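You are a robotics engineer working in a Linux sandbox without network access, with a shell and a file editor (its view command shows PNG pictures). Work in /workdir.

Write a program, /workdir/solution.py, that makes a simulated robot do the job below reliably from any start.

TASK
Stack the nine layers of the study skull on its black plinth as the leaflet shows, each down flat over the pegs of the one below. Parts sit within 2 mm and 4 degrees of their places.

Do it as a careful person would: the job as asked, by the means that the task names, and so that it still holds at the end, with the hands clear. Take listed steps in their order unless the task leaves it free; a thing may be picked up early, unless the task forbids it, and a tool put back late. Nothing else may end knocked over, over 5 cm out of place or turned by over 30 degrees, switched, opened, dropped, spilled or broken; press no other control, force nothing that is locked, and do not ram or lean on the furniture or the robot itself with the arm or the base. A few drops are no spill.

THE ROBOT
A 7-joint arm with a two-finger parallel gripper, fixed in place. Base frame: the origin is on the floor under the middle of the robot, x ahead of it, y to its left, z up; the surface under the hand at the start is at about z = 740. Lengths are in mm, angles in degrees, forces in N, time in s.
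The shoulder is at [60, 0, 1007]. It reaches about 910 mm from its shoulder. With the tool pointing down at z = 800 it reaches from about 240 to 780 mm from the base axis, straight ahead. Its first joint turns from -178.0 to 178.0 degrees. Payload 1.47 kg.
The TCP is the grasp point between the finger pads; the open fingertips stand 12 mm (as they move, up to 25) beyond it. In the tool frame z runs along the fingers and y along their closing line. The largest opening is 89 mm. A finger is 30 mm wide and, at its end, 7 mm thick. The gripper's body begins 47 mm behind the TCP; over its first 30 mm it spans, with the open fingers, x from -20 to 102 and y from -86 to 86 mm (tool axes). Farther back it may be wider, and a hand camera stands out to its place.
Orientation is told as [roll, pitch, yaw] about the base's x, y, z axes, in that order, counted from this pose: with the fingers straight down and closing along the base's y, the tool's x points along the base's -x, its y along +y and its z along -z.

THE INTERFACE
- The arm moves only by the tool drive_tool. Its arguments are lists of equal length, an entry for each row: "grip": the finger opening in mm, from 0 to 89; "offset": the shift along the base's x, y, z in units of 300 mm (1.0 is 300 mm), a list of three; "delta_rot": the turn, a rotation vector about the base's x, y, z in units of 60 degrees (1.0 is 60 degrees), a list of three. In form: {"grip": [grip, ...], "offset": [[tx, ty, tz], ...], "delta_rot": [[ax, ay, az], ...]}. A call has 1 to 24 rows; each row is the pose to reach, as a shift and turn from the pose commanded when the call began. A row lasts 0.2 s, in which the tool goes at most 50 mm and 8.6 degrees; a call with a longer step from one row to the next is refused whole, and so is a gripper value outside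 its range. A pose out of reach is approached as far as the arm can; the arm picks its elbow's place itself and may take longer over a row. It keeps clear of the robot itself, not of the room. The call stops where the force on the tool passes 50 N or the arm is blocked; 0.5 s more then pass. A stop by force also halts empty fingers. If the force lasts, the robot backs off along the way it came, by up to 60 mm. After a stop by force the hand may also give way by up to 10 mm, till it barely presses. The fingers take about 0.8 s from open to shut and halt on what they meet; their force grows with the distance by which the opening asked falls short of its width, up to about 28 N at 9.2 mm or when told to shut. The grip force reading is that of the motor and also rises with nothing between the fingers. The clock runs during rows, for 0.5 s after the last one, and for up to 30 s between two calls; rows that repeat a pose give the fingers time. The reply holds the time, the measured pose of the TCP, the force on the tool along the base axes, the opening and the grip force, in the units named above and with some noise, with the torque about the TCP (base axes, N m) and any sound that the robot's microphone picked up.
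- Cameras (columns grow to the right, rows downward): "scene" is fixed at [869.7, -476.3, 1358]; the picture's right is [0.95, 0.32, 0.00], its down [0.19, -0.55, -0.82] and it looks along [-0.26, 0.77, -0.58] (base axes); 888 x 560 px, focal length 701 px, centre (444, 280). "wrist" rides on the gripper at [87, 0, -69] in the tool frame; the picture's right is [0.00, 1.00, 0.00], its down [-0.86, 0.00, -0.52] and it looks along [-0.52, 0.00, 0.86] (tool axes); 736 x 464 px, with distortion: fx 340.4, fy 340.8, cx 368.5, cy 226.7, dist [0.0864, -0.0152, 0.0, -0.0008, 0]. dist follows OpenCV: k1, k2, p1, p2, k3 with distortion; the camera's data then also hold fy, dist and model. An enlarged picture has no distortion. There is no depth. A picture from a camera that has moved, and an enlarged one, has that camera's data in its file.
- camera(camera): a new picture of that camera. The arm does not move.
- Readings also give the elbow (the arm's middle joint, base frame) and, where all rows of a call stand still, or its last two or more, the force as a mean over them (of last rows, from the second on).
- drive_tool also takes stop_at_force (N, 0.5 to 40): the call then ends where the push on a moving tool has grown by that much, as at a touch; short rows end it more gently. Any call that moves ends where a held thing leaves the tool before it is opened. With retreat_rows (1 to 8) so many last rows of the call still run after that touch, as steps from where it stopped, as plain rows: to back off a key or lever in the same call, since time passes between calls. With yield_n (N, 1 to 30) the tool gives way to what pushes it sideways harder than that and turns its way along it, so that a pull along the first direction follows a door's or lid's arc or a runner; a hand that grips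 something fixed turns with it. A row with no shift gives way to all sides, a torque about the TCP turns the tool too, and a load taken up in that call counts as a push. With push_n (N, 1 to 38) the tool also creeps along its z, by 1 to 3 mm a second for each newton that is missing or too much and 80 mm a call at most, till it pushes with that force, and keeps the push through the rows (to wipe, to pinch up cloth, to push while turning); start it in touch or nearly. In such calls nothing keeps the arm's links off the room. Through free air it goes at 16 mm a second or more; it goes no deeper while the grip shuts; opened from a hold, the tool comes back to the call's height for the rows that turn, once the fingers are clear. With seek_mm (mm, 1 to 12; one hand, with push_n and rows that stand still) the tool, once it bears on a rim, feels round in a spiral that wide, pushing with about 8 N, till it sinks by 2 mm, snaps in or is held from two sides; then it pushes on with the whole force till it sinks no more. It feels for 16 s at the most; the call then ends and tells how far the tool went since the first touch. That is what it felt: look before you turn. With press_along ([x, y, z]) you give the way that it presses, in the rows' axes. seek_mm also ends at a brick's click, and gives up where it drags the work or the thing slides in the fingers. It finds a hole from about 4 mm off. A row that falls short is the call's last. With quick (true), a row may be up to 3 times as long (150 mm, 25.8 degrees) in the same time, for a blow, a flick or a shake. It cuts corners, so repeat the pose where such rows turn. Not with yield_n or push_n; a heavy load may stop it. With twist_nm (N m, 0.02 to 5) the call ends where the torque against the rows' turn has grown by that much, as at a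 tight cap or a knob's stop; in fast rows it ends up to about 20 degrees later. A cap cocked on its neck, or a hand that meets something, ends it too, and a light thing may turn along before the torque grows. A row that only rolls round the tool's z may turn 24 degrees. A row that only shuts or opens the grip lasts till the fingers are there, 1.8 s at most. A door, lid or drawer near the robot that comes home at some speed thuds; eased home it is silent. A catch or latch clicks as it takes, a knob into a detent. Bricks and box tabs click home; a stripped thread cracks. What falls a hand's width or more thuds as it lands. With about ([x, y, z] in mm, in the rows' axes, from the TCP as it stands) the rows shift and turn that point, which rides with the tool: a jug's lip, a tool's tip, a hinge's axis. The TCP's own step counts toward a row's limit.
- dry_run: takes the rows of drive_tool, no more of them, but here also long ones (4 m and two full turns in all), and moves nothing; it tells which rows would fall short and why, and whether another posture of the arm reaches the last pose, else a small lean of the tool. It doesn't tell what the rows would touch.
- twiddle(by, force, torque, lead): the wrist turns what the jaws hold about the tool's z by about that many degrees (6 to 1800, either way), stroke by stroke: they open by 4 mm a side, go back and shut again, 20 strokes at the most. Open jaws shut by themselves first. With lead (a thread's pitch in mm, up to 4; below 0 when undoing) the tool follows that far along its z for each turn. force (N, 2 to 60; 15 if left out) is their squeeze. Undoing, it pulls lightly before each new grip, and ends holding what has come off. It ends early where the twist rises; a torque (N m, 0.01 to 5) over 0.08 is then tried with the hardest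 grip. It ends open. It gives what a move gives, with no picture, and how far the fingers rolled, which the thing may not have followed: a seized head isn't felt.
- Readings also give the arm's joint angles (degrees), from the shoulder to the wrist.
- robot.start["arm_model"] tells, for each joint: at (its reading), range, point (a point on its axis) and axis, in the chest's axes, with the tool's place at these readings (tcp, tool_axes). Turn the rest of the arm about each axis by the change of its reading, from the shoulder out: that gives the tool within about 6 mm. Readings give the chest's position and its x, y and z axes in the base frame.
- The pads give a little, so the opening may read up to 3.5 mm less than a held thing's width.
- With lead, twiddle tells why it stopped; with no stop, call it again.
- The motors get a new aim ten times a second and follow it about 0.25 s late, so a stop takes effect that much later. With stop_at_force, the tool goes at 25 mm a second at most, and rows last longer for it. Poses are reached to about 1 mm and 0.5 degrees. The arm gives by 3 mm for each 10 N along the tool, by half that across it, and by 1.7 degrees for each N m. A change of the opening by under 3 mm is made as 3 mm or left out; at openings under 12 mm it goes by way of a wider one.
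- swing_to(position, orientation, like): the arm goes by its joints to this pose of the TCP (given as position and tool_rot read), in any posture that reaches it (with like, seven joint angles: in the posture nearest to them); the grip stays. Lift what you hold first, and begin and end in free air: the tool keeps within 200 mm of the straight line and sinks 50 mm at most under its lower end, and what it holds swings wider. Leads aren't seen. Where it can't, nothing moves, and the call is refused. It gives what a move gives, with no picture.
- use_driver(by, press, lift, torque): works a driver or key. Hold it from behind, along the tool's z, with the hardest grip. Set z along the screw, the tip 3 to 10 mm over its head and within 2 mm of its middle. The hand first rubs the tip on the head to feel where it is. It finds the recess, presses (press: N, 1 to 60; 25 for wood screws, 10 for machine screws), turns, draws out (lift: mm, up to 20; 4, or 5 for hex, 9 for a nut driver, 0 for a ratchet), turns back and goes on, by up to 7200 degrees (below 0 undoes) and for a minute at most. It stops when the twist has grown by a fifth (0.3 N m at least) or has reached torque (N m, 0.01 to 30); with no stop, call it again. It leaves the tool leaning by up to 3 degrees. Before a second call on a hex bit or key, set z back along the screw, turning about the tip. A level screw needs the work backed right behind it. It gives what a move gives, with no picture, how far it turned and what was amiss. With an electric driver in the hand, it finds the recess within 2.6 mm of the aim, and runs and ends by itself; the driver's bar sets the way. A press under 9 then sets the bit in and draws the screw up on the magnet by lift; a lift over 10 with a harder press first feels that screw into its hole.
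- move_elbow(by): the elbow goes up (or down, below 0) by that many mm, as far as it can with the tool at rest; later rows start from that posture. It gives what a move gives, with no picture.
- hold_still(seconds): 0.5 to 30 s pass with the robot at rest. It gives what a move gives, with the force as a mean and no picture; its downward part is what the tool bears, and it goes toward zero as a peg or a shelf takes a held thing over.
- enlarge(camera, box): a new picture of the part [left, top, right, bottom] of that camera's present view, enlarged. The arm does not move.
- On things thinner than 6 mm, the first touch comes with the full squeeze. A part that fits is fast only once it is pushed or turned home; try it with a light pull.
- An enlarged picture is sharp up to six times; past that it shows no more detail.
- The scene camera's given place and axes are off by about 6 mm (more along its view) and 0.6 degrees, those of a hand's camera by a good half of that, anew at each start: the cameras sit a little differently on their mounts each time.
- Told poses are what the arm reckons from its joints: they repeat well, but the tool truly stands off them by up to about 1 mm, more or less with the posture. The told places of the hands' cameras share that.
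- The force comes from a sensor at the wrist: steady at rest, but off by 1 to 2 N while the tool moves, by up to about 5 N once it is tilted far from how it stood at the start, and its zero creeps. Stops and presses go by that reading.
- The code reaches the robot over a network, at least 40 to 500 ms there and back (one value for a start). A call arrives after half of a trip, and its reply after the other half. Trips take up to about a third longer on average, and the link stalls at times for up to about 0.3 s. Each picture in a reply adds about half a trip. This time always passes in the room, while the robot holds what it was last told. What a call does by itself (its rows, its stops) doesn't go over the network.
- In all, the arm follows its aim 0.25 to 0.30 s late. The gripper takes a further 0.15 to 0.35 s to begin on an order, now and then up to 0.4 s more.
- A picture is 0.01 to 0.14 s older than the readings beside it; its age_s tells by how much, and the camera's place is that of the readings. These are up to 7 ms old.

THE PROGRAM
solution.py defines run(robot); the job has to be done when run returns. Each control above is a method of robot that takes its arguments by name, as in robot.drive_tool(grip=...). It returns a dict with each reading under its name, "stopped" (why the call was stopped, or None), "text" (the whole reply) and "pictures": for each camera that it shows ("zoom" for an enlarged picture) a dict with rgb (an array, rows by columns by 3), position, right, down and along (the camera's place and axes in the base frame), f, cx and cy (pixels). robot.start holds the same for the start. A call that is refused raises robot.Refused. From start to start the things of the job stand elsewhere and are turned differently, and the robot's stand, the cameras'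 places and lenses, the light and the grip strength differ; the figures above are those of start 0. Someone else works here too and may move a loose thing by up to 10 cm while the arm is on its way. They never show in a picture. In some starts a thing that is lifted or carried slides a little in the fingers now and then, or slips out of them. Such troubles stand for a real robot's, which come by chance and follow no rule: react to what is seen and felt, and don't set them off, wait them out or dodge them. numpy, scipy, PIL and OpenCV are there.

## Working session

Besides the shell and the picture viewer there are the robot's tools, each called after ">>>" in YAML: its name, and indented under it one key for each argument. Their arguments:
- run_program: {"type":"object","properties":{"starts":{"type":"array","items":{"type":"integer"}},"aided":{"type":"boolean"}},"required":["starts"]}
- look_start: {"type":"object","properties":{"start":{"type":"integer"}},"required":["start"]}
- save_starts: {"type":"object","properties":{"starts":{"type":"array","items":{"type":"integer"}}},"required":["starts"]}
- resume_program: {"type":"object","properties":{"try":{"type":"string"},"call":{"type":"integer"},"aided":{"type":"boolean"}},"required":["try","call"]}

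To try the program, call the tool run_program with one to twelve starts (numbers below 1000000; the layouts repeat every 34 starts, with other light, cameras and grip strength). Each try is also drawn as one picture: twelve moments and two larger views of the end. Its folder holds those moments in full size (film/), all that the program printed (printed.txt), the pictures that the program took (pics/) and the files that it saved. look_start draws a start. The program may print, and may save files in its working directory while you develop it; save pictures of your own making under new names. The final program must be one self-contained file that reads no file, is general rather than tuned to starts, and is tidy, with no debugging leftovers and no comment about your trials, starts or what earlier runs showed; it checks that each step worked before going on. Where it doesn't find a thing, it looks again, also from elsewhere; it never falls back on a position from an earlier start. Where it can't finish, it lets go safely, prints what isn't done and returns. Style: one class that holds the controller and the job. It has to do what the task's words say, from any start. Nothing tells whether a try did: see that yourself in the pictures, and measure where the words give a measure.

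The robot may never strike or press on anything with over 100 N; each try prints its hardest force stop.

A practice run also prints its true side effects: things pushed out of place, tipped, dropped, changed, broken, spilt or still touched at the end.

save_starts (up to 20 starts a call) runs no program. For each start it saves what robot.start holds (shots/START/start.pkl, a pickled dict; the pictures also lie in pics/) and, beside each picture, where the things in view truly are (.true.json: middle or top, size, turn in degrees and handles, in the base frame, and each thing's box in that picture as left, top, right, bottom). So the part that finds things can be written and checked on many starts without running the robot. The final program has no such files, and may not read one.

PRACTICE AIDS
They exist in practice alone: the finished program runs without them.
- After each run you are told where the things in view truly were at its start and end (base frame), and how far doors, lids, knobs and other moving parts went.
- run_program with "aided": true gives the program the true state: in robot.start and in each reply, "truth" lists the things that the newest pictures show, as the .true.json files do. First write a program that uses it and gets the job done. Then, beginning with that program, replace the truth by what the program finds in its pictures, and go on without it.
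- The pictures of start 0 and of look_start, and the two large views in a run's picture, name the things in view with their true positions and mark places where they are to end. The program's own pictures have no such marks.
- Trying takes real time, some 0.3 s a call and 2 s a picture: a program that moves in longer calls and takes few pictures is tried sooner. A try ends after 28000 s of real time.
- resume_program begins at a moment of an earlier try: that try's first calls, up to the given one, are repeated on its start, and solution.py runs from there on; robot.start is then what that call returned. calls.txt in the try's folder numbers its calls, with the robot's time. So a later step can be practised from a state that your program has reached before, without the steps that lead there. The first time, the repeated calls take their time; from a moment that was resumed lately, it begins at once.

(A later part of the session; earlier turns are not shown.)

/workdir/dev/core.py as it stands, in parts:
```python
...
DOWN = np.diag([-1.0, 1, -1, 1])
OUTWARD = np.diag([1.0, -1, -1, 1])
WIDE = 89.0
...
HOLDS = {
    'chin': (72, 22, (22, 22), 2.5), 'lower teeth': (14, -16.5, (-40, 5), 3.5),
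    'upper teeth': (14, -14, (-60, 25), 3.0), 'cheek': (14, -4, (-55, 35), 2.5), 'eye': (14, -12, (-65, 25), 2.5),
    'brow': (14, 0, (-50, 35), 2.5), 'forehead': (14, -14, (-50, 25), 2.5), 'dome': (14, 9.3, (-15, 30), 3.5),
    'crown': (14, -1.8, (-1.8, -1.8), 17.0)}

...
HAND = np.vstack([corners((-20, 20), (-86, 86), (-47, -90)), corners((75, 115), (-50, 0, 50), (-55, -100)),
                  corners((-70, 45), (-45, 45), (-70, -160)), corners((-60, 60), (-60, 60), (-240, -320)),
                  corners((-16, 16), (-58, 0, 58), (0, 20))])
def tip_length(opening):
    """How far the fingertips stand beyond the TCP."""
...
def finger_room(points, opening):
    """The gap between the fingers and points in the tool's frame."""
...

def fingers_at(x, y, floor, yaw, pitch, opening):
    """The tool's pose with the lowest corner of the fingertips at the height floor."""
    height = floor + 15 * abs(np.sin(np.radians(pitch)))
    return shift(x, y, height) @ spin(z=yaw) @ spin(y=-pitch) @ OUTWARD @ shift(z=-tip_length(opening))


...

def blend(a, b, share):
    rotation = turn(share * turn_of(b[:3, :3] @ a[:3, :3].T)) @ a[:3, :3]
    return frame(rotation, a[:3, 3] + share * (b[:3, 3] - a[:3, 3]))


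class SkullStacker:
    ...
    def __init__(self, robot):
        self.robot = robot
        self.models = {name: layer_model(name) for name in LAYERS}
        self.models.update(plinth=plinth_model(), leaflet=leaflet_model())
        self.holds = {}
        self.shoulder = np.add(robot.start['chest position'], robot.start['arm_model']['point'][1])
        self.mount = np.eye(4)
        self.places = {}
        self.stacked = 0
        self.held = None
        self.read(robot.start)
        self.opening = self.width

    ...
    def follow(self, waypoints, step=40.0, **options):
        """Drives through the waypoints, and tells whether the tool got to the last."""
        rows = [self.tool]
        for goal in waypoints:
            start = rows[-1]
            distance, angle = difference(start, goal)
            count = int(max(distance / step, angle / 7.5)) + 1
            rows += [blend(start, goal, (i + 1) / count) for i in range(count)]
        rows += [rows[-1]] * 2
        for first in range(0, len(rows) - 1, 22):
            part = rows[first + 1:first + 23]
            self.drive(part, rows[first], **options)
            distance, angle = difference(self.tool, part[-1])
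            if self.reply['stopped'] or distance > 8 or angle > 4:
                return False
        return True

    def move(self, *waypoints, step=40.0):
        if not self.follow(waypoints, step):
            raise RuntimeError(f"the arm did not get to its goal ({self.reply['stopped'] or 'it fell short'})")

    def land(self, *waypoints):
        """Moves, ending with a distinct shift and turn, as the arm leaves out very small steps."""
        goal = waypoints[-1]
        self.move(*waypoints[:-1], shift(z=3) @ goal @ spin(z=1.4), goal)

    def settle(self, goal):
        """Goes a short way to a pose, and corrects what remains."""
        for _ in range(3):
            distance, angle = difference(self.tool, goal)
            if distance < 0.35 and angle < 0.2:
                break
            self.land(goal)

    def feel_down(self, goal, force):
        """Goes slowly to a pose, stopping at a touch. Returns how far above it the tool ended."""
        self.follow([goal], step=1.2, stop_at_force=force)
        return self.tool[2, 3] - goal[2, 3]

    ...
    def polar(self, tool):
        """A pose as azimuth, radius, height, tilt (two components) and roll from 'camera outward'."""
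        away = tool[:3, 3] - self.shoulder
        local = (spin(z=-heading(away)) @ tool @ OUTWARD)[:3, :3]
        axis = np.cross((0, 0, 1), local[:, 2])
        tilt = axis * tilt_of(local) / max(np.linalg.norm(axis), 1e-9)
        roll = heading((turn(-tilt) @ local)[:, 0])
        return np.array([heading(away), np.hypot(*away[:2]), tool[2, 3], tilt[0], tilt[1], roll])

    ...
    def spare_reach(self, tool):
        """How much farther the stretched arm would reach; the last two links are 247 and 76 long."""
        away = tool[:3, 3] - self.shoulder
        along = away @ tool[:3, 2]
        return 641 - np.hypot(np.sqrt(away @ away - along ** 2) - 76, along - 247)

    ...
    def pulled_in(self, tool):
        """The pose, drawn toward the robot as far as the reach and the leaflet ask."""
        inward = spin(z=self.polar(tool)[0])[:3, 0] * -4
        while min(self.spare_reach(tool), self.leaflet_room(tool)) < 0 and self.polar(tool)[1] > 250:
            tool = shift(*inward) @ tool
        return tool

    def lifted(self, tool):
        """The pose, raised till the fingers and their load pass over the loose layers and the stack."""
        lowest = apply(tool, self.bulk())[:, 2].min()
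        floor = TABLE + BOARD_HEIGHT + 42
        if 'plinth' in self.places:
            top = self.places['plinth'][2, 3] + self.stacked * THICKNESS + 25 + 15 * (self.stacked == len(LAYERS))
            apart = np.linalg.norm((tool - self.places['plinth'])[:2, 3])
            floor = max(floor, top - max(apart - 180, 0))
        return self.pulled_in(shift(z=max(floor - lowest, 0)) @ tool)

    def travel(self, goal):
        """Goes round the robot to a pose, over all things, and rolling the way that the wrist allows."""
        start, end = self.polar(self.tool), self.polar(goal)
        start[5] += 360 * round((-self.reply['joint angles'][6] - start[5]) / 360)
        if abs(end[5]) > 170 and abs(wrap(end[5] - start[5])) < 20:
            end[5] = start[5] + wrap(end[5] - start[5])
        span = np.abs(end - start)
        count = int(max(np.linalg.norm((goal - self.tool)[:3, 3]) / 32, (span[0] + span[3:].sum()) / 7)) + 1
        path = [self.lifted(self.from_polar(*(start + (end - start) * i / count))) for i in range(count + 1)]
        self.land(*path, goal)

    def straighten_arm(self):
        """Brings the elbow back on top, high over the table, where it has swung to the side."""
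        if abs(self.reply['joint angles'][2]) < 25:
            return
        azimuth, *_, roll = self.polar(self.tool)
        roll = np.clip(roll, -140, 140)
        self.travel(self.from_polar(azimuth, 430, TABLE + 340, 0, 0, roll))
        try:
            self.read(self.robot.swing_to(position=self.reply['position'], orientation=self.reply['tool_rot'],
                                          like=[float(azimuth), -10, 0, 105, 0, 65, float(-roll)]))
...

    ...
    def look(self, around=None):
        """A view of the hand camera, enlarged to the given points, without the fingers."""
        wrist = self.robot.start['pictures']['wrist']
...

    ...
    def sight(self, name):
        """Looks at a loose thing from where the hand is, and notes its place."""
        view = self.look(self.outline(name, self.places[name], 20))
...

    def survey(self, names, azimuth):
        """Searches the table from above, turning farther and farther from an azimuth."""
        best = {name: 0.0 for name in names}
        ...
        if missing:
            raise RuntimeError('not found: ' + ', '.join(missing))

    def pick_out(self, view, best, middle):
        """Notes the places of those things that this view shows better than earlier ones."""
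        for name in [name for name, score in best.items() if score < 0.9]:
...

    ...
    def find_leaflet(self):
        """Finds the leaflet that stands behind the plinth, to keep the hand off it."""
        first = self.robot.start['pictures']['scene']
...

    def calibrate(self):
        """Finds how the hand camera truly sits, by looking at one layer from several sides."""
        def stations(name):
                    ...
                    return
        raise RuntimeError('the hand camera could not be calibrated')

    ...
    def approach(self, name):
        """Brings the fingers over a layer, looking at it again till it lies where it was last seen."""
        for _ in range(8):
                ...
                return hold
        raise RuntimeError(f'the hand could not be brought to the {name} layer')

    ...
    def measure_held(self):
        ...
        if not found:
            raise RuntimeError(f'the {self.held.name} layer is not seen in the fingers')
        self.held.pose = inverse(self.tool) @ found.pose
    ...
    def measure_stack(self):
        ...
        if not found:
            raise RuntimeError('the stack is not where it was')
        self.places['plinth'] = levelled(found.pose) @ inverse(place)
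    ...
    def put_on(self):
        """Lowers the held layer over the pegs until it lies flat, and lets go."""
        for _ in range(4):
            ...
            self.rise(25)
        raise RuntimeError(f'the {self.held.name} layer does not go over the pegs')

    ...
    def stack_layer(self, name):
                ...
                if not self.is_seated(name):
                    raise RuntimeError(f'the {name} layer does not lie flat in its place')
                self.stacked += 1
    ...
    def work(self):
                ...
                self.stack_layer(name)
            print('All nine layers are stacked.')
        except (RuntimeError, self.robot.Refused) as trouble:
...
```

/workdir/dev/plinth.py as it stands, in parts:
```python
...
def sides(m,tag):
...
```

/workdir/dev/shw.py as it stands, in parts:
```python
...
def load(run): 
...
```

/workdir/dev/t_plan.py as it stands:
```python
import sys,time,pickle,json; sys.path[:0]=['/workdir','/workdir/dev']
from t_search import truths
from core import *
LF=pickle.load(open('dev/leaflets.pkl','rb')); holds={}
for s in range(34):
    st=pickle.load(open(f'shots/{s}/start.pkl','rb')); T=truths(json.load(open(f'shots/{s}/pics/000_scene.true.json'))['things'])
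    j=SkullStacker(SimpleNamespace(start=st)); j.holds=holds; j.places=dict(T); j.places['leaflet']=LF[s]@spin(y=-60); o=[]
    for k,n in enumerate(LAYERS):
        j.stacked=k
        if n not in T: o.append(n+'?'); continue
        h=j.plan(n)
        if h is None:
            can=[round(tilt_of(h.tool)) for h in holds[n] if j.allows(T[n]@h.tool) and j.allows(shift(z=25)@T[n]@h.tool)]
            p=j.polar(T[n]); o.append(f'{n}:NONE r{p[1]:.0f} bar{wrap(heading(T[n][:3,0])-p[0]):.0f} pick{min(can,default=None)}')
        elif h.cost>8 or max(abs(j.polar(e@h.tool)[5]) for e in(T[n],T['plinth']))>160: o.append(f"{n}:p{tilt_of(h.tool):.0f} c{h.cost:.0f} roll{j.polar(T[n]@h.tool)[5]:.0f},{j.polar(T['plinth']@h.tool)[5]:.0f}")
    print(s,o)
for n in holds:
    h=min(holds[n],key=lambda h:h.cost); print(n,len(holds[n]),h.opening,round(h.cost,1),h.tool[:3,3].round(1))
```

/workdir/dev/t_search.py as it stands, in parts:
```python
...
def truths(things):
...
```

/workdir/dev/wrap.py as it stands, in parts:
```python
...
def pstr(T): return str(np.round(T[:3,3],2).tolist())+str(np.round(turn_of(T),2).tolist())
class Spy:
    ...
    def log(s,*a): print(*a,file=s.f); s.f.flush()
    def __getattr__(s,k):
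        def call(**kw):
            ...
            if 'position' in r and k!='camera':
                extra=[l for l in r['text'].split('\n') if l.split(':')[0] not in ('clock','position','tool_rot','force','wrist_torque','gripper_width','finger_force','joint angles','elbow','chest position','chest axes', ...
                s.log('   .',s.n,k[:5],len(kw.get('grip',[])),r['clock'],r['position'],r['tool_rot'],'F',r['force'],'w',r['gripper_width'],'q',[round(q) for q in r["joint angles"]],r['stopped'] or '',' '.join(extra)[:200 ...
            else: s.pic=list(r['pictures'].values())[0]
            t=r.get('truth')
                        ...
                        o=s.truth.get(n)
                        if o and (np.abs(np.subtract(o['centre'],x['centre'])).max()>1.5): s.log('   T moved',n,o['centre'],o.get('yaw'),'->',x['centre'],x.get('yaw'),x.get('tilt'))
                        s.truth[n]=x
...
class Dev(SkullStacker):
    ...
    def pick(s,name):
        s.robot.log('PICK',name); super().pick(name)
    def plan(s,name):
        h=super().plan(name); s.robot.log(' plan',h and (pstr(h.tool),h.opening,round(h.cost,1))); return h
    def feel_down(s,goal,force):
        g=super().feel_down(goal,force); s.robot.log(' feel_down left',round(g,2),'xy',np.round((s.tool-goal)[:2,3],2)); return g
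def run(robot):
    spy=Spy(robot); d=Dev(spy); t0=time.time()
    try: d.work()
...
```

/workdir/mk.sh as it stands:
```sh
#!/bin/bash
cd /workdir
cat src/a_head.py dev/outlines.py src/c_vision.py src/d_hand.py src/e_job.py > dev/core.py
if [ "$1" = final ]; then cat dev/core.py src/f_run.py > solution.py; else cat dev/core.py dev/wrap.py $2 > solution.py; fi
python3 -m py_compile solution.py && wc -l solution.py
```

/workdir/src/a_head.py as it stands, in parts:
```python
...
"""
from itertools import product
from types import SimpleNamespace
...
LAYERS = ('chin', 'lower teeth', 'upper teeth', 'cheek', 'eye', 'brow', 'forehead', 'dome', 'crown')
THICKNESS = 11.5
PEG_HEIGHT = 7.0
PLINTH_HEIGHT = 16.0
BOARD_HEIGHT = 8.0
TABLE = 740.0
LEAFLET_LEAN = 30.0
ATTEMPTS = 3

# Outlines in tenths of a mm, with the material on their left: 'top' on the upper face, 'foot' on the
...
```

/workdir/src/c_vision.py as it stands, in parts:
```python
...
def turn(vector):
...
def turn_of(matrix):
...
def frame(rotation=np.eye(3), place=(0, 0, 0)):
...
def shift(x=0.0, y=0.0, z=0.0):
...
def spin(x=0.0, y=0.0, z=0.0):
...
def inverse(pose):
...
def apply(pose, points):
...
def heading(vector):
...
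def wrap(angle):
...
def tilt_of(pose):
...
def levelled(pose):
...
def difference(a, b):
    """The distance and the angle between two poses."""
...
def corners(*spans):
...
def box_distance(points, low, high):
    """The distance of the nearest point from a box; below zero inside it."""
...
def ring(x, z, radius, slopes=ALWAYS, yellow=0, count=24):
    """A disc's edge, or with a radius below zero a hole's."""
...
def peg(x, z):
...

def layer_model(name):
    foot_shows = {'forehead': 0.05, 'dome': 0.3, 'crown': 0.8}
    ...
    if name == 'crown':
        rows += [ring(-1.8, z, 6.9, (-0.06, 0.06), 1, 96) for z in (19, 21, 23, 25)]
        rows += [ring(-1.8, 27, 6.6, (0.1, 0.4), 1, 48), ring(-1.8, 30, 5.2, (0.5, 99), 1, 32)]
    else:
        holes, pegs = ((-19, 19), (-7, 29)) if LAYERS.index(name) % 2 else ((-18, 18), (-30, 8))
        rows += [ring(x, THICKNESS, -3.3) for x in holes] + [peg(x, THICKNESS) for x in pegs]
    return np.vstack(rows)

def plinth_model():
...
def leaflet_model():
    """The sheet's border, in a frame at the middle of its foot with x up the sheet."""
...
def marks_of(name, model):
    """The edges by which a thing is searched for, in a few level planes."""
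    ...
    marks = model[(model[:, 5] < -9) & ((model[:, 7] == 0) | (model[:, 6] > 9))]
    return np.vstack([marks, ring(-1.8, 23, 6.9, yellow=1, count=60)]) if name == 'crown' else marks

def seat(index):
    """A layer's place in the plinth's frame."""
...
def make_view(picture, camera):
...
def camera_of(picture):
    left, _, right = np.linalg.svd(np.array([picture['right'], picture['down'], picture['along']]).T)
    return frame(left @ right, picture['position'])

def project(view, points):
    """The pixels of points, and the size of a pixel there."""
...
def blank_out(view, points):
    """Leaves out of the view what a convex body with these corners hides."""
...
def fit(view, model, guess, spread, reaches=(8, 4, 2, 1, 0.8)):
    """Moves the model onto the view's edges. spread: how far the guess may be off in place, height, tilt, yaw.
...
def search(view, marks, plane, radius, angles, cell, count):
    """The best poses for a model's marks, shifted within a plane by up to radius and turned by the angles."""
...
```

View /workdir/a.png

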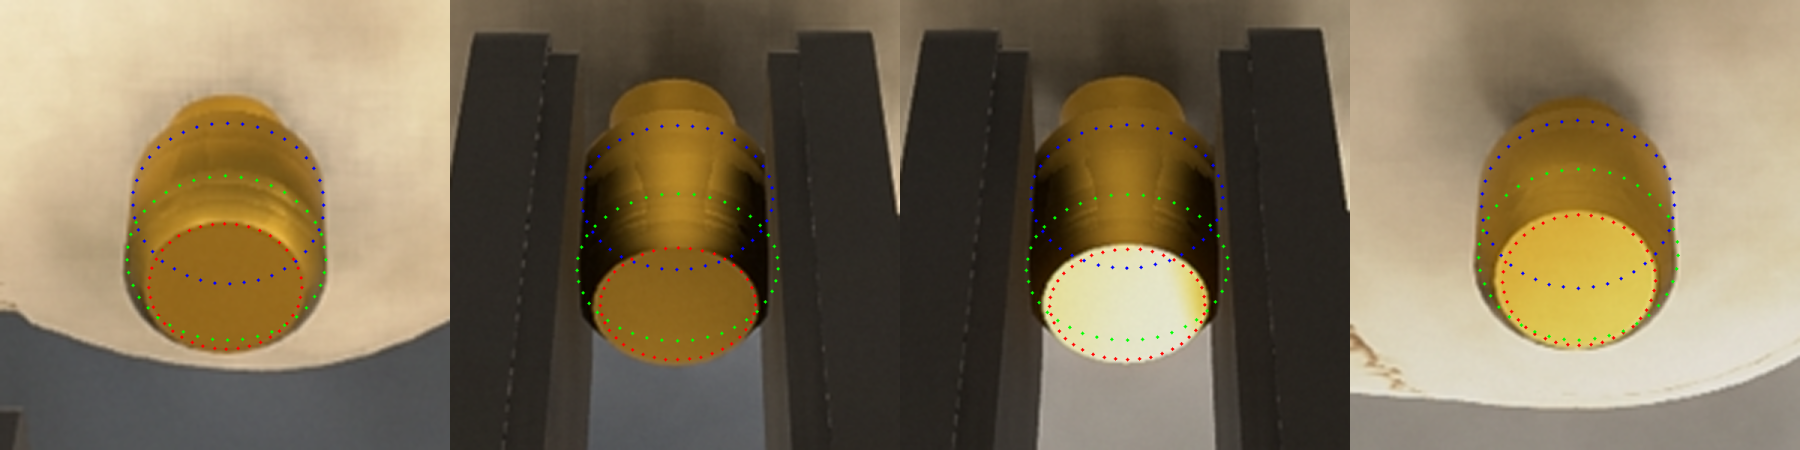

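```bash
cd /workdir && cp -r src src_v1 && python3 - <<'E'
import re
p='src/a_head.py'; s=open(p).read()
s=s.replace("THICKNESS = 11.5","THICKNESS = 11.2").replace("ATTEMPTS = 3\n","TROUBLES = 5\n")
open(p,'w').write(s)
p='src/c_vision.py'; s=open(p).read()
s=s.replace('''        rows += [ring(-1.8, z, 6.9, (-0.06, 0.06), 1, 96) for z in (19, 21, 23, 25)]
        rows += [ring(-1.8, 27, 6.6, (0.1, 0.4), 1, 48), ring(-1.8, 30, 5.2, (0.5, 99), 1, 32)]
    else:
        holes, pegs = ((-19, 19), (-7, 29)) if LAYERS.index(name) % 2 else ((-18, 18), (-30, 8))
        rows += [ring(x, THICKNESS, -3.3) for x in holes] + [peg(x, THICKNESS) for x in pegs]
''','''        rows += [ring(KNOB, z, 6.85, (-0.06, 0.06), 1, 96) for z in (19, 21, 23, 25)]
        rows += [ring(KNOB, 26, 6.7, (0.1, 0.4), 1, 48), ring(KNOB, 29.3, 5.5, (0.5, 99), 1, 48)]
    else:
        holes = (-19, 19) if LAYERS.index(name) % 2 else (-18, 18)
        rows += [ring(x, THICKNESS, -3.3) for x in holes] + [peg(x, THICKNESS) for x in pegs_of(name)]
''')
s=s.replace('''def layer_model(name):''','''def pegs_of(name):
    return () if name == 'crown' else (-7, 29) if LAYERS.index(name) % 2 else (-30, 8)


def layer_model(name):''')
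s=s.replace("ring(-1.8, 23, 6.9, yellow=1, count=60)","ring(KNOB, 23, 6.9, yellow=1, count=60)")
open(p,'w').write(s)
p='src/a_head.py'; s=open(p).read()
s=s.replace("PLINTH_HEIGHT =","KNOB = -1.8\nPLINTH_HEIGHT =")
open(p,'w').write(s)
p='src/d_hand.py'; s=open(p).read()
s=s.replace("'crown': (14, -1.8, (-1.8, -1.8), 17.0)}","'crown': (14, KNOB, (KNOB, KNOB), 17.0)}")
a=s.index("def fingers_at"); b=s.index("def blend")
s=s[:a]+'''def fingers_at(floor, pitch, opening):
    """The tool's pose, leaning toward x, with the lowest corner of the fingertips at the height floor."""
    height = floor + 15 * np.sin(np.radians(pitch))
    return shift(z=height) @ spin(y=-pitch) @ OUTWARD @ shift(z=-tip_length(opening))


def holds_of(name, model):
    """The ways to hold a layer, each with the tool's pose in the layer's frame.

    A peg can be pinched from any side, which serves to fetch a layer but is not firm enough to stack it.
    """
    width, best, (first, last), floor = HOLDS[name]
    outline = model[(model[:, 7] == 0) & (np.abs(model[:, 1]) > 5), :2]
    walls = np.vstack([np.c_[outline, np.full(len(outline), z)] for z in (3, 7, THICKNESS)])
    holds = []
    for x, yaw, pitch in product({best, *np.arange(first, last, 4.0)}, range(0, 360, 30 if name == 'crown' else 180),
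                                 (0, 8, 16, 24, 30, 36)):
        tool = shift(x) @ spin(z=yaw) @ fingers_at(floor, pitch, width)
        if name in ('chin', 'crown'):
            room, opening = 3.0, width + 14
        else:
            room, opening = max((finger_room(apply(inverse(tool), walls), w), w) for w in (17, 18, 20, 22, 24))
        if room > 0.6:
            cost = pitch + 0.3 * abs(x - best) + 4 * max(2.5 - room, 0)
            holds.append(SimpleNamespace(tool=tool, x=x, opening=opening, width=width, firm=True, cost=cost))
    for x, yaw, pitch in product(pegs_of(name), range(0, 360, 20), (0, 24, 30, 36, 42)):
        beyond = 15 * np.cos(np.radians(pitch)) - 2 if pitch else 0
        tool = shift(x) @ spin(z=yaw) @ shift(beyond) @ fingers_at(THICKNESS + 0.6, pitch, 6)
        cost = 40 + pitch + 0.3 * abs(x - best)
        holds.append(SimpleNamespace(tool=tool, x=x, opening=18, width=6, firm=False, cost=cost))
    return holds


'''+s[b:]
open(p,'w').write(s)
E
cat > src/e_job.py <<'E'


class SkullStacker:
    """The controller and the job. A step that fails raises RuntimeError; work then goes on from what is seen."""

    def __init__(self, robot):
        self.robot = robot
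        self.models = {name: layer_model(name) for name in LAYERS}
        self.models.update(plinth=plinth_model(), leaflet=leaflet_model())
        self.holds = {}
        self.shoulder = np.add(robot.start['chest position'], robot.start['arm_model']['point'][1])
        self.read(robot.start)
        self.opening = self.width
        self.told_mount = inverse(self.tool) @ camera_of(robot.start['pictures']['wrist'])
        self.mount = np.eye(4)
        self.places = {}
        self.spots = []
        self.lost = set()
        self.pegs = None
        self.held = None
        self.stacked = 0

    # ---- Moving

    def read(self, reply):
        self.reply = reply
        self.width = reply['gripper_width']
        self.tool = frame(Rotation.from_euler('xyz', reply['tool_rot'], degrees=True).as_matrix(),
                          reply['position']) @ DOWN

    def drive(self, rows, origin, **options):
        self.read(self.robot.drive_tool(
            grip=[float(self.opening)] * len(rows),
            offset=[((row[:3, 3] - origin[:3, 3]) / 300).tolist() for row in rows],
            delta_rot=[(turn_of(row[:3, :3] @ origin[:3, :3].T) / 60).tolist() for row in rows], **options))
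        if self.held and self.width < self.held.width / 2:
            held, self.held = self.held, None
            self.places[held.name] = self.tool @ held.pose
            self.lost.add(held.name)
            raise RuntimeError(f'the {held.name} layer has slipped out of the fingers')

    def follow(self, waypoints, step=40.0, **options):
        """Drives through the waypoints, and tells whether the tool got to the last."""
        rows = [self.tool]
        for goal in waypoints:
            start = rows[-1]
            distance, angle = difference(start, goal)
            count = int(max(distance / step, angle / 7.5)) + 1
            rows += [blend(start, goal, (i + 1) / count) for i in range(count)]
        rows += [rows[-1]] * 2
        for first in range(0, len(rows) - 1, 22):
            part = rows[first + 1:first + 23]
            self.drive(part, rows[first], **options)
            distance, angle = difference(self.tool, part[-1])
            if self.reply['stopped'] or distance > 8 or angle > 4:
                return False
        return True

    def move(self, *waypoints, step=40.0):
        if not self.follow(waypoints, step):
            raise RuntimeError(f"the arm did not get to its goal ({self.reply['stopped'] or 'it fell short'})")

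    def land(self, *waypoints):
        """Moves, ending with a distinct shift and turn, as the arm leaves out very small steps."""
        goal = waypoints[-1]
        self.move(*waypoints[:-1], shift(z=3) @ goal @ spin(z=1.4), goal)

    def settle(self, goal):
        """Goes a short way to a pose, and corrects what remains."""
        for _ in range(3):
            distance, angle = difference(self.tool, goal)
            if distance < 0.35 and angle < 0.2:
                break
            self.land(goal)

    def feel_down(self, goal, force):
        """Goes slowly to a pose, stopping at a touch. Returns how far above it the tool ended."""
        self.follow([goal], step=1.2, stop_at_force=force)
        return self.tool[2, 3] - goal[2, 3]

    def grip(self, opening):
        self.opening = opening
        self.drive([self.tool], self.tool)

    def rise(self, height, step=20.0):
        self.move(self.pulled_in(shift(z=height) @ self.tool), step=step)

    def polar(self, tool):
        """A pose as azimuth, radius, height, tilt (two components) and roll from 'camera outward'."""
        away = tool[:3, 3] - self.shoulder
        local = (spin(z=-heading(away)) @ tool @ OUTWARD)[:3, :3]
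        axis = np.cross((0, 0, 1), local[:, 2])
        tilt = axis * tilt_of(local) / max(np.linalg.norm(axis), 1e-9)
        roll = heading((turn(-tilt) @ local)[:, 0])
        return np.array([heading(away), np.hypot(*away[:2]), tool[2, 3], tilt[0], tilt[1], roll])

    def from_polar(self, azimuth, radius, z, tilt_x=0.0, tilt_y=0.0, roll=0.0):
        return (shift(*self.shoulder[:2], z) @ spin(z=azimuth) @ shift(radius) @ spin(tilt_x, tilt_y)
                @ spin(z=roll) @ OUTWARD)

    def spare_reach(self, tool):
        """How much farther the stretched arm would reach; the last two links are 247 and 76 long."""
        away = tool[:3, 3] - self.shoulder
        along = away @ tool[:3, 2]
        return 641 - np.hypot(np.sqrt(away @ away - along ** 2) - 76, along - 247)

    def bulk(self):
        """The corners of the hand and its load, in the tool's frame."""
        if not self.held:
            return HAND
        return np.vstack([HAND, self.outline(self.held.name, self.held.pose)])

    def leaflet_room(self, tool):
        if 'leaflet' not in self.places:
            return np.inf
        points = apply(inverse(self.places['leaflet']) @ tool, self.bulk())
        return box_distance(points, (0, -210, -150), (310, 210, 0)) - 20

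    def stack_room(self, tool):
        """The gap between the stack and the fingertips, or the hand above them."""
        local = inverse(self.places['plinth']) @ tool
        low, high = (-80, -50, -20), (75, 50, self.stacked * THICKNESS)
        return min(box_distance(apply(local, HAND[HAND[:, 2] < 0]), low, high) - PEG_HEIGHT - 15,
                   box_distance(apply(local, [(0, 0, 10)]), low, high))

    def allows(self, tool):
        _, radius, *_, roll = self.polar(tool)
        return (self.spare_reach(tool) > 0 and radius > 200 and abs(roll) + tilt_of(tool) < 162
                and self.leaflet_room(tool) > 0 and self.stack_room(tool) > 0)

    def pulled_in(self, tool):
        """The pose, drawn toward the robot as far as the reach and the leaflet ask."""
        inward = spin(z=self.polar(tool)[0])[:3, 0] * -4
        while min(self.spare_reach(tool) + 3, self.leaflet_room(tool)) < 0 and self.polar(tool)[1] > 250:
            tool = shift(*inward) @ tool
        return tool

    def lifted(self, tool):
        """The pose, raised till the fingers and their load pass over the loose layers and the stack."""
        lowest = apply(tool, self.bulk())[:, 2].min()
        floor = TABLE + BOARD_HEIGHT + 42
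        if 'plinth' in self.places:
            top = TABLE + PLINTH_HEIGHT + self.stacked * THICKNESS + (25 if self.held else 45)
            apart = np.linalg.norm((tool - self.places['plinth'])[:2, 3])
            floor = max(floor, top - max(apart - 180, 0))
        return self.pulled_in(shift(z=max(floor - lowest, 0)) @ tool)

    def travel(self, goal):
        """Goes round the robot to a pose, over all things, and rolling the way that the wrist allows."""
        start, end = self.polar(self.tool), self.polar(goal)
        start[5] += 360 * round((-self.reply['joint angles'][6] - start[5]) / 360)
        span = np.abs(end - start)
        count = int(max(np.linalg.norm((goal - self.tool)[:3, 3]) / 32, (span[0] + span[3:].sum()) / 7)) + 1
        path = [self.lifted(self.from_polar(*(start + (end - start) * i / count))) for i in range(count + 1)]
        self.land(*path, goal)

    def straighten_arm(self):
        """Brings the elbow back on top, high over the table, where it has swung to the side."""
        if abs(self.reply['joint angles'][2]) < 25:
            return
        azimuth, *_, roll = self.polar(self.tool)
        roll = np.clip(roll, -140, 140)
        self.travel(self.from_polar(azimuth, 430, TABLE + 340, roll=roll))
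        try:
            self.read(self.robot.swing_to(position=self.reply['position'], orientation=self.reply['tool_rot'],
                                          like=[float(azimuth), -10, 0, 105, 0, 65, float(-roll)]))
        except self.robot.Refused:
            self.read(self.robot.move_elbow(by=300))

    # ---- Seeing

    def look(self, around=None):
        """A view of the hand camera, enlarged to the given points, without the fingers."""
        wrist = self.robot.start['pictures']['wrist']
        whole = np.array(wrist['rgb'].shape[1::-1])
        low, high = np.zeros(2), whole
        if around is not None:
            camera = self.tool @ self.told_mount @ self.mount
            lens = SimpleNamespace(camera=camera, f=wrist['f'], centre=np.array([wrist['cx'], wrist['cy']]))
            pixels = project(lens, around)[0]
            low, high = np.clip(pixels.min(0) - 12, 0, whole - 100), np.clip(pixels.max(0) + 12, 100, whole)
        picture = self.robot.enlarge(camera='wrist', box=[int(v) for v in (*low, *high)])['pictures']['zoom']
        view = make_view(picture, camera_of(picture) @ self.mount)
        tip = tip_length(self.width)
        for side in (-1, 1):
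            pad = side * self.width / 2
            for spans in (((-17, 17), (pad - side, pad + 8 * side), (tip + 1, tip - 43)),
                          ((-10, 10), (pad, pad + 15 * side), (tip - 8, tip - 43)),
                          ((-17, 17), (pad + 3 * side, pad + 32 * side), (tip - 39, -60))):
                blank_out(view, apply(self.tool, corners(*spans)))
        return view

    def scene_view(self):
        picture = self.robot.camera(camera='scene')['pictures']['scene']
        return make_view(picture, camera_of(picture))

    def stand_over(self, pose, z, roll=0.0):
        """Brings the open hand over a place, to look at it."""
        self.opening = WIDE
        self.travel(self.pulled_in(self.from_polar(*self.polar(pose)[:2], z, roll=roll)))

    def outline(self, name, pose, margin=0.0):
        points = self.models[name][:, :3]
        return apply(pose, corners(*zip(points.min(0) - [margin, margin, 0], points.max(0) + [margin, margin, 0])))

    def match(self, view, name, guess, radius, angles, spread=(10, 10, 8, 15), stacked=False):
        """The best fit of a thing near a guess, or None. A stacked layer's foot leaves no seam to be seen."""
        model = self.models[name]
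        if stacked and name != 'plinth':
            model = model[model[:, 2] > 1]
        guesses = [guess] + search(view, marks_of(name, model), guess, radius, angles, 1.5, 2)
        if name == 'crown' and len(angles) > 50:
            guesses += [pose @ shift(-7) @ spin(z=180) for pose in guesses]
        best = max((fit(view, model, pose, spread) for pose in guesses), key=lambda f: f.support * f.score)
        return best if best.support > 0.6 and best.score > 0.15 else None

    def sight(self, name):
        """Looks at a loose thing from where the hand is, and notes its place."""
        view = self.look(self.outline(name, self.places[name], 20))
        found = self.match(view, name, self.places[name], 50, range(0, 360, 5))
        if found:
            self.places[name] = found.pose
        return found

    def locate(self, name):
        """Finds a layer that was moved or has fallen: near its last place, at any height, else anywhere."""
        self.lost.add(name)
        last = self.places[name]
        top = TABLE + PLINTH_HEIGHT + self.stacked * THICKNESS
        near_stack = np.linalg.norm((last - self.places['plinth'])[:2, 3]) < 150
        heights = np.arange(TABLE + 4, (top if near_stack else TABLE) + 25, 12)
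        for roll in (0, 100, -100):
            self.stand_over(last, top + 110, roll)
            view = self.look(shift(*last[:2, 3], TABLE)[:3, 3] + corners((-150, 150), (-150, 150), (10,)))
            fits = [self.match(view, name, shift(*last[:2, 3], z), 130, range(0, 360, 5)) for z in heights]
            best = max(filter(None, fits), key=lambda found: found.score, default=None)
            if best and best.score > 0.6:
                self.places[name] = best.pose
                break
        else:
            self.survey([name], self.polar(self.places['plinth'])[0])
        self.lost.discard(name)

    def survey(self, names, azimuth):
        """Searches the table from above, turning farther and farther from an azimuth."""
        best = dict.fromkeys(names, 0.5)
        self.opening = WIDE
        for swing, tilt in ((0, 40), (-30, 34), (30, 34), (-65, 34), (65, 34), (0, 20)):
            self.travel(self.from_polar(np.clip(azimuth + swing, -110, 110), 450, TABLE + 400, 0, -tilt))
            self.pick_out(self.look(), best, self.from_polar(azimuth + swing, 520, 0))
            if all(score > (0.55 if name == 'plinth' else 0.8) for name, score in best.items()):
                return
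        self.pick_out(self.scene_view(), best, self.from_polar(azimuth, 520, 0))
        missing = [name for name, score in best.items() if score <= 0.5]
        if missing:
            raise RuntimeError('not found: ' + ', '.join(missing))

    def pick_out(self, view, best, middle):
        """Notes the places of those things that this view shows better than earlier ones."""
        for name in [name for name, score in best.items() if score < 0.9]:
            plane = shift(*middle[:2, 3], TABLE + (PLINTH_HEIGHT if name == 'plinth' else BOARD_HEIGHT))
            model = self.models[name]
            for guess in search(view, marks_of(name, model), plane, 480, range(0, 360, 5), 2.5, 4):
                found = fit(view, model, guess, (10, 4, 4, 10), (6, 3, 2, 1.5))
                if found.score > best[name]:
                    best[name], self.places[name] = found.score, found.pose

    def find_leaflet(self):
        """Finds the leaflet that stands behind the plinth, to keep the hand off it."""
        first = self.robot.start['pictures']['scene']
        plane = spin(z=heading(self.places['plinth'][:3, 3])) @ shift(700, 0, TABLE)
        for get_view in (lambda: make_view(first, camera_of(first)), self.scene_view, self.look):
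            view = get_view()
            for guess in search(view, marks_of('leaflet', None), plane, 500, range(-80, 81, 2), 10, 8):
                found = fit(view, self.models['leaflet'], guess @ spin(y=LEAFLET_LEAN - 90), (40, 10, 1, 5),
                            (60, 30, 15, 8, 4))
                if found.score > 0.62:
                    self.places['leaflet'] = found.pose
                    return

    def calibrate(self):
        """Finds how the hand camera truly sits, by looking at one layer from several sides."""
        def stations(name):
            azimuth = self.polar(self.places[name])[0]
            middle = shift(*self.places[name][:2, 3], TABLE + BOARD_HEIGHT + THICKNESS) @ spin(z=azimuth)
            return [middle @ spin(z=roll) @ shift(x, y, z) @ spin(y=-pitch) @ OUTWARD
                    for roll, x, y, z, pitch in ((0, -30, 0, 130, 30), (-50, 0, 50, 95, 0), (-135, 0, 0, 70, 0),
                                                 (-20, 40, 0, 170, 0), (50, 0, -50, 95, 0), (135, 0, 0, 70, 0))]

        def misses(values):
            mount, pose = (frame(turn(v[3:]), v[:3]) for v in (values[:6], values[6:]))
            seen = [(apply(inverse(camera @ mount) @ first @ pose, found.points) * found.planes).sum(1)
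                    + 0.15 * found.size for camera, found in sightings]
            return np.concatenate([*seen, values[:6] / [5, 5, 5, 0.5, 0.5, 0.5]])

        for name in sorted(LAYERS[1:6], key=lambda name: abs(self.polar(self.places[name])[1] - 470)):
            if not all(map(self.allows, stations(name))):
                continue
            sightings = []
            for station in stations(name):
                self.travel(station)
                found = self.sight(name)
                if not found:
                    break
                sightings.append((self.tool @ self.told_mount, found))
            else:
                first = self.places[name]
                result = least_squares(misses, np.zeros(12))
                if np.std(result.fun) < 0.3:
                    self.mount = frame(turn(result.x[3:6]), result.x[:3])
                    return
        raise RuntimeError('the hand camera could not be calibrated')

    # ---- Picking

    def can_hold(self, tool):
        return self.allows(tool) and self.allows(shift(z=25) @ tool)

    def plan(self, name, pose):
        """The best hold on a layer at a pose. It is direct if the arm can keep it all the way to the stack."""
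        if name not in self.holds:
            self.holds[name] = holds_of(name, self.models[name])
        target = self.places['plinth'] @ seat(LAYERS.index(name))
        best, least = None, np.inf
        for hold in sorted(self.holds[name], key=lambda hold: hold.cost):
            if hold.cost < least and self.can_hold(pose @ hold.tool):
                hold.direct = hold.firm and tilt_of(hold.tool) < 20 and self.can_hold(target @ hold.tool)
                rolls = [abs(self.polar(end @ hold.tool)[5]) for end in (pose, target)[:1 + hold.direct]]
                cost = hold.cost + 50 * (not hold.direct) + sum(0.01 * r + 0.5 * max(r - 140, 0) for r in rolls)
                if cost < least:
                    best, least = hold, cost
        return best

    def approach(self, name):
        """Brings the fingers over a layer, looking at it again till it lies where it was last seen."""
        for _ in range(6):
            before = self.places[name]
            hold = self.plan(name, before)
            if not hold:
                self.lost.add(name)
                raise RuntimeError(f'the {name} layer lies where the hand cannot take it')
            self.opening = hold.opening
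            self.travel(self.pulled_in(shift(z=42) @ before @ hold.tool))
            if not self.sight(name):
                self.locate(name)
                continue
            distance, angle = difference(before, self.places[name])
            if distance < 15 and angle < 8 and self.spare_reach(self.places[name] @ hold.tool) > -3:
                return hold
        raise RuntimeError(f'the hand could not be brought to the {name} layer')

    def pick(self, name):
        hold = self.approach(name)
        pose = self.places[name]
        self.settle(pose @ shift(z=15) @ hold.tool)
        reached = self.feel_down(pose @ hold.tool, 5) < 2.5
        if reached:
            self.grip(0)
        if not (reached and max(hold.width - 5, 2) < self.width < hold.width + 3):
            self.grip(hold.opening)
            for similar in self.holds[name]:
                similar.cost += 50 * (abs(similar.x - hold.x) < 3 and similar.firm == hold.firm)
            raise RuntimeError(f'the fingers did not get hold of the {name} layer')
        self.held = SimpleNamespace(name=name, pose=inverse(self.tool) @ pose, width=self.width,
                                    opening=hold.opening)
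        del self.holds[name]
        self.rise(15, step=5)
        return hold

    def measure_held(self, least_support=0.0):
        """Finds how the layer sits in the fingers, and tells whether it was seen well enough."""
        expected = self.tool @ self.held.pose
        view = self.look(self.outline(self.held.name, expected, 8))
        found = self.match(view, self.held.name, expected, 20, range(-20, 21, 4), (5, 5, 8, 8))
        if found and found.support > least_support:
            self.held.pose = inverse(self.tool) @ found.pose
            return True
        return False

    def free_place(self):
        """A place where a layer once lay, clear of all things, from which the held one can be taken directly."""
        name = self.held.name
        others = np.vstack([apply(self.places[other], self.models[other][::4, :3])
                            for other in ('plinth', *LAYERS[self.stacked:]) if other != name])
        box = self.outline(name, np.eye(4))[:, :2]
        options = []
        for (azimuth, radius), inward, yaw in product(self.spots, (0, 50, 100), range(0, 360, 30)):
            pose = self.from_polar(azimuth, radius - inward, TABLE + BOARD_HEIGHT, roll=yaw) @ OUTWARD
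            tool = pose @ inverse(self.held.pose)
            room = box_distance(apply(inverse(pose), others)[:, :2], box.min(0), box.max(0))
            if room > 10 and (not inward or radius - inward > 520) and self.can_hold(tool):
                distance, angle = difference(self.tool, tool)
                options.append((2 * inward + 0.1 * distance + 0.3 * angle - 3 * min(room, 30), pose))
        for _, pose in sorted(options, key=lambda option: option[0]):
            hold = self.plan(name, pose)
            if hold and hold.direct and hold.cost < 8:
                return pose
        raise RuntimeError(f'there is no free place for the {name} layer')

    def set_aside(self):
        self.travel(shift(z=20) @ self.free_place() @ inverse(self.held.pose))
        self.put_down()

    def put_down(self):
        """Lowers the held layer on what is below it, and lets go."""
        height = (self.tool @ self.held.pose)[2, 3] - TABLE
        self.feel_down(shift(z=-height - 4) @ self.tool, 4)
        self.let_go()

    def let_go(self):
        held, self.held = self.held, None
        self.places[held.name] = self.tool @ held.pose
        self.grip(held.opening)
        self.rise(17, step=5)

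    # ---- Stacking

    def measure_stack(self):
        """Looks past the held layer at the top of the stack, and notes where its pegs will put that layer."""
        name, place = (LAYERS[self.stacked - 1], seat(self.stacked - 1)) if self.stacked else ('plinth', np.eye(4))

        def merit(tool):
            _, radius, *_, roll = self.polar(tool)
            return (min(self.spare_reach(tool), self.leaflet_room(tool), radius - 215, 30)
                    - 5 * max(abs(roll) - 160, 0) - 0.01 * radius)

        for _ in range(3):
            goal = self.places['plinth'] @ seat(self.stacked) @ inverse(self.held.pose)
            aside = max((shift(z=60) @ goal @ shift(0, side * 115) for side in (-1, 1)), key=merit)
            self.travel(self.pulled_in(aside))
            if not self.measure_held():
                raise RuntimeError(f'the {self.held.name} layer is not seen in the fingers')
            expected = levelled(self.places['plinth'] @ place)
            view = self.look(self.outline(name, expected, 10))
            body = self.models[self.held.name][::5, :3]
            blank_out(view, apply(self.tool @ self.held.pose, np.vstack([body * [1.05, 1.05, z] for z in (0, 1)])))
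            found = self.match(view, name, expected, 30, range(-20, 21, 4), (10, 3, 0.2, 10), stacked=True)
            if not found:
                break
            distance, angle = difference(expected, found.pose)
            plinth = levelled(found.pose) @ inverse(place)
            if not self.stacked or distance > 3 or angle > 3:
                self.places['plinth'] = plinth
            if distance < 15 and angle < 8:
                self.pegs = plinth @ seat(self.stacked)
                return
        self.lost.add('plinth')
        raise RuntimeError('the stack is not where it was')

    def aim(self):
        """The place over the pegs that is, within their play, truest to the plinth, so that no lean builds up."""
        off = inverse(self.pegs) @ self.places['plinth'] @ seat(self.stacked)
        toward = off[:2, 3] * 0.5 / max(np.hypot(*off[:2, 3]), 0.5)
        return self.pegs @ shift(*toward) @ spin(z=np.clip(heading(off[:3, 0]), -0.5, 0.5))

    def put_on(self):
        """Lowers the held layer over the pegs until it lies flat, and lets go."""
        def above(height):
            return shift(z=height) @ self.aim() @ inverse(self.held.pose)

        for _ in range(3):
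            self.measure_stack()
            self.land(above(30), above(PEG_HEIGHT + 4))
            self.measure_held(0.8)
            self.settle(above(PEG_HEIGHT + 4))
            if self.feel_down(above(-2), 6) < 3.5:
                self.let_go()
                return
            self.rise(15, step=5)
        raise RuntimeError(f'the {self.held.name} layer does not go over the pegs')

    def is_seated(self, name):
        """Looks whether a layer lies flat on its pegs. The crown shows its knob only, so from two sides."""
        rolls, spread = ((0, 80), (10, 0.3, 0.1, 0.1)) if name == 'crown' else ((0,), (10, 10, 8, 15))
        for roll in rolls:
            self.stand_over(self.pegs, self.pegs[2, 3] + 95, roll)
            view = self.look(self.outline(name, self.pegs, 10))
            found = self.match(view, name, self.pegs, 10, [0], spread, stacked=True)
            if not found:
                return False
            off = inverse(self.pegs) @ found.pose
            if np.hypot(*off[:2, 3]) > 2.5 or abs(off[2, 3]) > 2 or tilt_of(off) > 1.5:
                return False
        return True

    def find_stack(self):
        """Finds the plinth anew, and sees whether the uppermost layer still lies on it."""
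        self.survey(['plinth'], self.polar(self.places['plinth'])[0])
        self.pegs = None
        if self.stacked:
            name, place = LAYERS[self.stacked - 1], seat(self.stacked - 1)
            self.places[name] = levelled(self.places['plinth']) @ place
            self.locate(name)
            off = inverse(levelled(self.places['plinth']) @ place) @ self.places[name]
            if np.hypot(*off[:2, 3]) > 12 or tilt_of(self.places[name]) > 3:
                self.stacked -= 1
            else:
                self.places['plinth'] = levelled(self.places[name]) @ inverse(place)
        self.lost.discard('plinth')

    # ---- The job

    def prepare(self):
        """Finds all things, and calibrates the hand camera."""
        azimuth = self.polar(self.places.get('plinth', self.tool))[0]
        self.rise(max(TABLE + 340 - self.tool[2, 3], 0))
        self.straighten_arm()
        self.survey(('plinth', *LAYERS), azimuth)
        self.find_leaflet()
        spots = [self.polar(self.places[name])[:2] for name in LAYERS]
        self.calibrate()
        self.spots = spots

    def stack_next(self):
        if 'plinth' in self.lost:
            self.find_stack()
        name = LAYERS[self.stacked]
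        let_go_there = self.pegs is not None and difference(self.pegs, self.places[name])[0] < 35
        if not (let_go_there and self.is_seated(name)):
            if name in self.lost:
                self.locate(name)
            self.straighten_arm()
            if not self.pick(name).direct:
                self.set_aside()
                self.pick(name)
            self.put_on()
            if not self.is_seated(name):
                self.lost.add(name)
                raise RuntimeError(f'the {name} layer does not lie flat in its place')
        self.lost.discard(name)
        self.pegs = None
        self.stacked += 1

    def clear_hand(self):
        """Draws the hand out of wherever it is, and empties it."""
        self.rise(25, step=8)
        if self.held:
            self.set_aside()

    def withdraw(self):
        """Lets go of what is still held, and lifts the hand clear."""
        for step in (self.set_aside, self.put_down, self.let_go):
            with suppress(RuntimeError, self.robot.Refused):
                if self.held:
                    step()
        with suppress(RuntimeError, self.robot.Refused):
            self.rise(80)

    def work(self):
        troubles, in_trouble = 0, False
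        while self.stacked < len(LAYERS) and troubles < TROUBLES:
            try:
                if in_trouble:
                    self.clear_hand()
                if not self.spots:
                    self.prepare()
                self.stack_next()
                in_trouble = False
            except (RuntimeError, self.robot.Refused) as trouble:
                print(f'Trouble: {trouble}.')
                troubles, in_trouble = troubles + 1, True
        self.withdraw()
        if self.stacked < len(LAYERS):
            print('Giving up. Not stacked: ' + ', '.join(LAYERS[self.stacked:]) + '.')
        else:
            print('All nine layers are stacked.')
E
sed -i 's/^from itertools import product/from contextlib import suppress\nfrom itertools import product/' src/a_head.py
python3 - <<'E'
p='/workdir/dev/wrap.py'; s=open(p).read()
s=s.replace("""s.robot.log('PICK',name); super().pick(name)""","""s.robot.log('PICK',name); return super().pick(name)""")
s=s.replace("""    def plan(s,name):
        h=super().plan(name); s.robot.log(' plan',h and (pstr(h.tool),h.opening,round(h.cost,1))); return h
""","""    def approach(s,name):
        h=super().approach(name); s.robot.log(' HOLD x',h.x,'pitch',round(tilt_of(h.tool)),'open',h.opening,'cost',round(h.cost,1),'firm',h.firm,'direct',h.direct,'r/roll',s.polar(s.places[name]@h.tool)[[1,5]].round()); return h
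    def set_aside(s): s.robot.log('SET ASIDE'); super().set_aside()
    def locate(s,name): s.robot.log('LOCATE',name); super().locate(name); s.robot.log(' located',pstr(s.places[name]))
    def find_stack(s): s.robot.log('FIND STACK'); super().find_stack()
    def clear_hand(s): s.robot.log('TROUBLE'); super().clear_hand()
    def find_leaflet(s): super().find_leaflet(); s.robot.log('LEAFLET',pstr(s.places['leaflet']) if 'leaflet' in s.places else 'NONE')
    def measure_stack(s):
        super().measure_stack(); s.robot.log(' pegs vs nominal',pstr(inverse(s.places['plinth']@seat(s.stacked))@s.pegs))
""")
s=s.replace("""                        if o and (np.abs(np.subtract(o['centre'],x['centre'])).max()>1.5): s.log""","""                        if o and (np.abs(np.subtract(o['centre'],x['centre'])).max()>1.5) and not (s.job.held and s.job.held.name==n): s.log""")
s=s.replace("d=Dev(spy); t0","d=Dev(spy); spy.job=d; t0")
open(p,'w').write(s)
p='/workdir/dev/t_plan.py'
open(p,'w').write('''import sys,time,pickle,json; sys.path[:0]=['/workdir','/workdir/dev']
from t_search import truths
from core import *
LF=pickle.load(open('dev/leaflets.pkl','rb')); holds={}
for s in range(34):
    st=pickle.load(open(f'shots/{s}/start.pkl','rb')); T=truths(json.load(open(f'shots/{s}/pics/000_scene.true.json'))['things'])
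    j=SkullStacker(SimpleNamespace(start=st)); j.holds=holds; j.places=dict(T); j.places['leaflet']=LF[s]@spin(y=-60); o=[]
    j.places.setdefault('crown',shift(0,0,0)); j.spots=[j.polar(T[n])[:2] for n in LAYERS if n in T]
    for k,n in enumerate(LAYERS):
        j.stacked=k; j.held=None
        if n not in T: o.append(n+'?'); continue
        t0=time.time(); h=j.plan(n,T[n])
        if h is None: o.append(f'{n}:NONE'); continue
        if not h.direct:
            t=f"{n}:RELAY {'bar' if h.firm else 'PEG'} p{tilt_of(h.tool):.0f} roll{j.polar(T[n]@h.tool)[5]:.0f}"
            j.tool=T[n]@h.tool; j.held=SimpleNamespace(name=n,pose=inverse(h.tool))
            try: P=j.free_place(); t+=f" to r{j.polar(P)[1]:.0f} d{difference(P,T[n])[0]:.0f} turn{difference(P,T[n])[1]:.0f} {time.time()-t0:.1f}s"
            except RuntimeError: t+=' NO PLACE'
            o.append(t)
        elif h.cost>8: o.append(f"{n}:p{tilt_of(h.tool):.0f} c{h.cost:.0f} roll{j.polar(T[n]@h.tool)[5]:.0f},{j.polar(T['plinth']@h.tool)[5]:.0f}")
    print(s,o)
''')
E
./mk.sh && python3 dev/t_plan.py
```

```text
1078 solution.py
0 ['upper teeth:RELAY bar p36 roll35 to r620 d198 turn5 0.9s', 'cheek:p16 c16 roll28,19']
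1 ['lower teeth:RELAY bar p0 roll-0 to r637 d0 turn30 0.1s', 'upper teeth:RELAY bar p36 roll40 to r635 d199 turn9 0.1s', 'cheek:p8 c11 roll13,13']
2 ['upper teeth:RELAY bar p8 roll-6 to r558 d230 turn37 0.2s', 'forehead:p16 c16 roll-39,-19']
3 []
4 ['upper teeth:p16 c16 roll40,-18']
5 ['lower teeth:RELAY bar p0 roll-2 to r635 d0 turn58 0.1s', 'upper teeth:RELAY bar p36 roll-9 to r588 d250 turn37 0.2s', 'cheek:RELAY bar p8 roll30 to r588 d170 turn9 0.3s']
6 ['forehead:RELAY bar p0 roll-8 to r609 d0 turn22 0.2s']
7 ['lower teeth:p8 c15 roll-48,11', 'upper teeth:RELAY PEG p24 roll1 to r738 d0 turn69 0.2s']
8 []
9 ['lower teeth:RELAY bar p24 roll16 to r534 d409 turn0 0.1s', 'upper teeth:p8 c12 roll-21,-71']
10 ['lower teeth:RELAY bar p24 roll-7 to r435 d414 turn8 0.1s']
11 []
12 ['upper teeth:p16 c16 roll-45,40']
13 ['upper teeth:p16 c21 roll31,-143']
14 ['lower teeth:p8 c15 roll-50,22']
15 ['lower teeth:RELAY bar p8 roll-6 to r556 d408 turn3 0.1s', 'upper teeth:RELAY bar p30 roll54 to r556 d245 turn20 0.1s']
16 ['upper teeth:p8 c10 roll34,-77']
17 ['upper teeth:p8 c10 roll23,110']
18 ['upper teeth:p16 c16 roll-68,-12', 'forehead:p16 c16 roll-32,-12']
19 ['upper teeth:RELAY PEG p30 roll9 to r588 d235 turn7 0.2s', 'eye:RELAY bar p0 roll1 to r444 d0 turn29 0.3s']
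20 ['upper teeth:RELAY bar p30 roll51 to r530 d273 turn23 0.2s']
21 ['upper teeth:RELAY PEG p30 roll-4 to r566 d259 turn16 0.2s', 'eye:RELAY bar p0 roll-7 to r443 d0 turn83 0.3s']
22 ['lower teeth:RELAY bar p0 roll5 to r525 d0 turn24 0.1s', 'upper teeth:RELAY bar p16 roll49 to r564 d198 turn6 0.1s', 'eye:RELAY bar p0 roll9 to r328 d0 turn21 0.2s']
23 ['forehead:RELAY bar p0 roll5 to r612 d0 turn25 0.2s']
24 ['lower teeth:RELAY bar p24 roll-15 to r565 d428 turn8 0.1s', 'upper teeth:RELAY bar p24 roll24 to r565 d248 turn7 0.2s']
25 ['dome:RELAY bar p0 roll-13 to r471 d0 turn17 0.2s']
26 ['upper teeth:p16 c16 roll-57,14']
27 ['upper teeth:RELAY bar p24 roll35 to r594 d198 turn5 0.2s', 'cheek:RELAY bar p8 roll27 to r594 d170 turn5 0.3s', 'crown?']
28 ['upper teeth:p8 c10 roll36,5']
29 []
30 ['upper teeth:RELAY PEG p24 roll-0 to r563 d493 turn4 0.2s']
31 ['upper teeth:RELAY bar p36 roll54 to r619 d199 turn4 0.1s']
32 ['upper teeth:RELAY bar p30 roll-54 to r556 d267 turn76 0.1s']
33 ['forehead:RELAY PEG p24 roll6 to r720 d10 turn31 0.2s']
```

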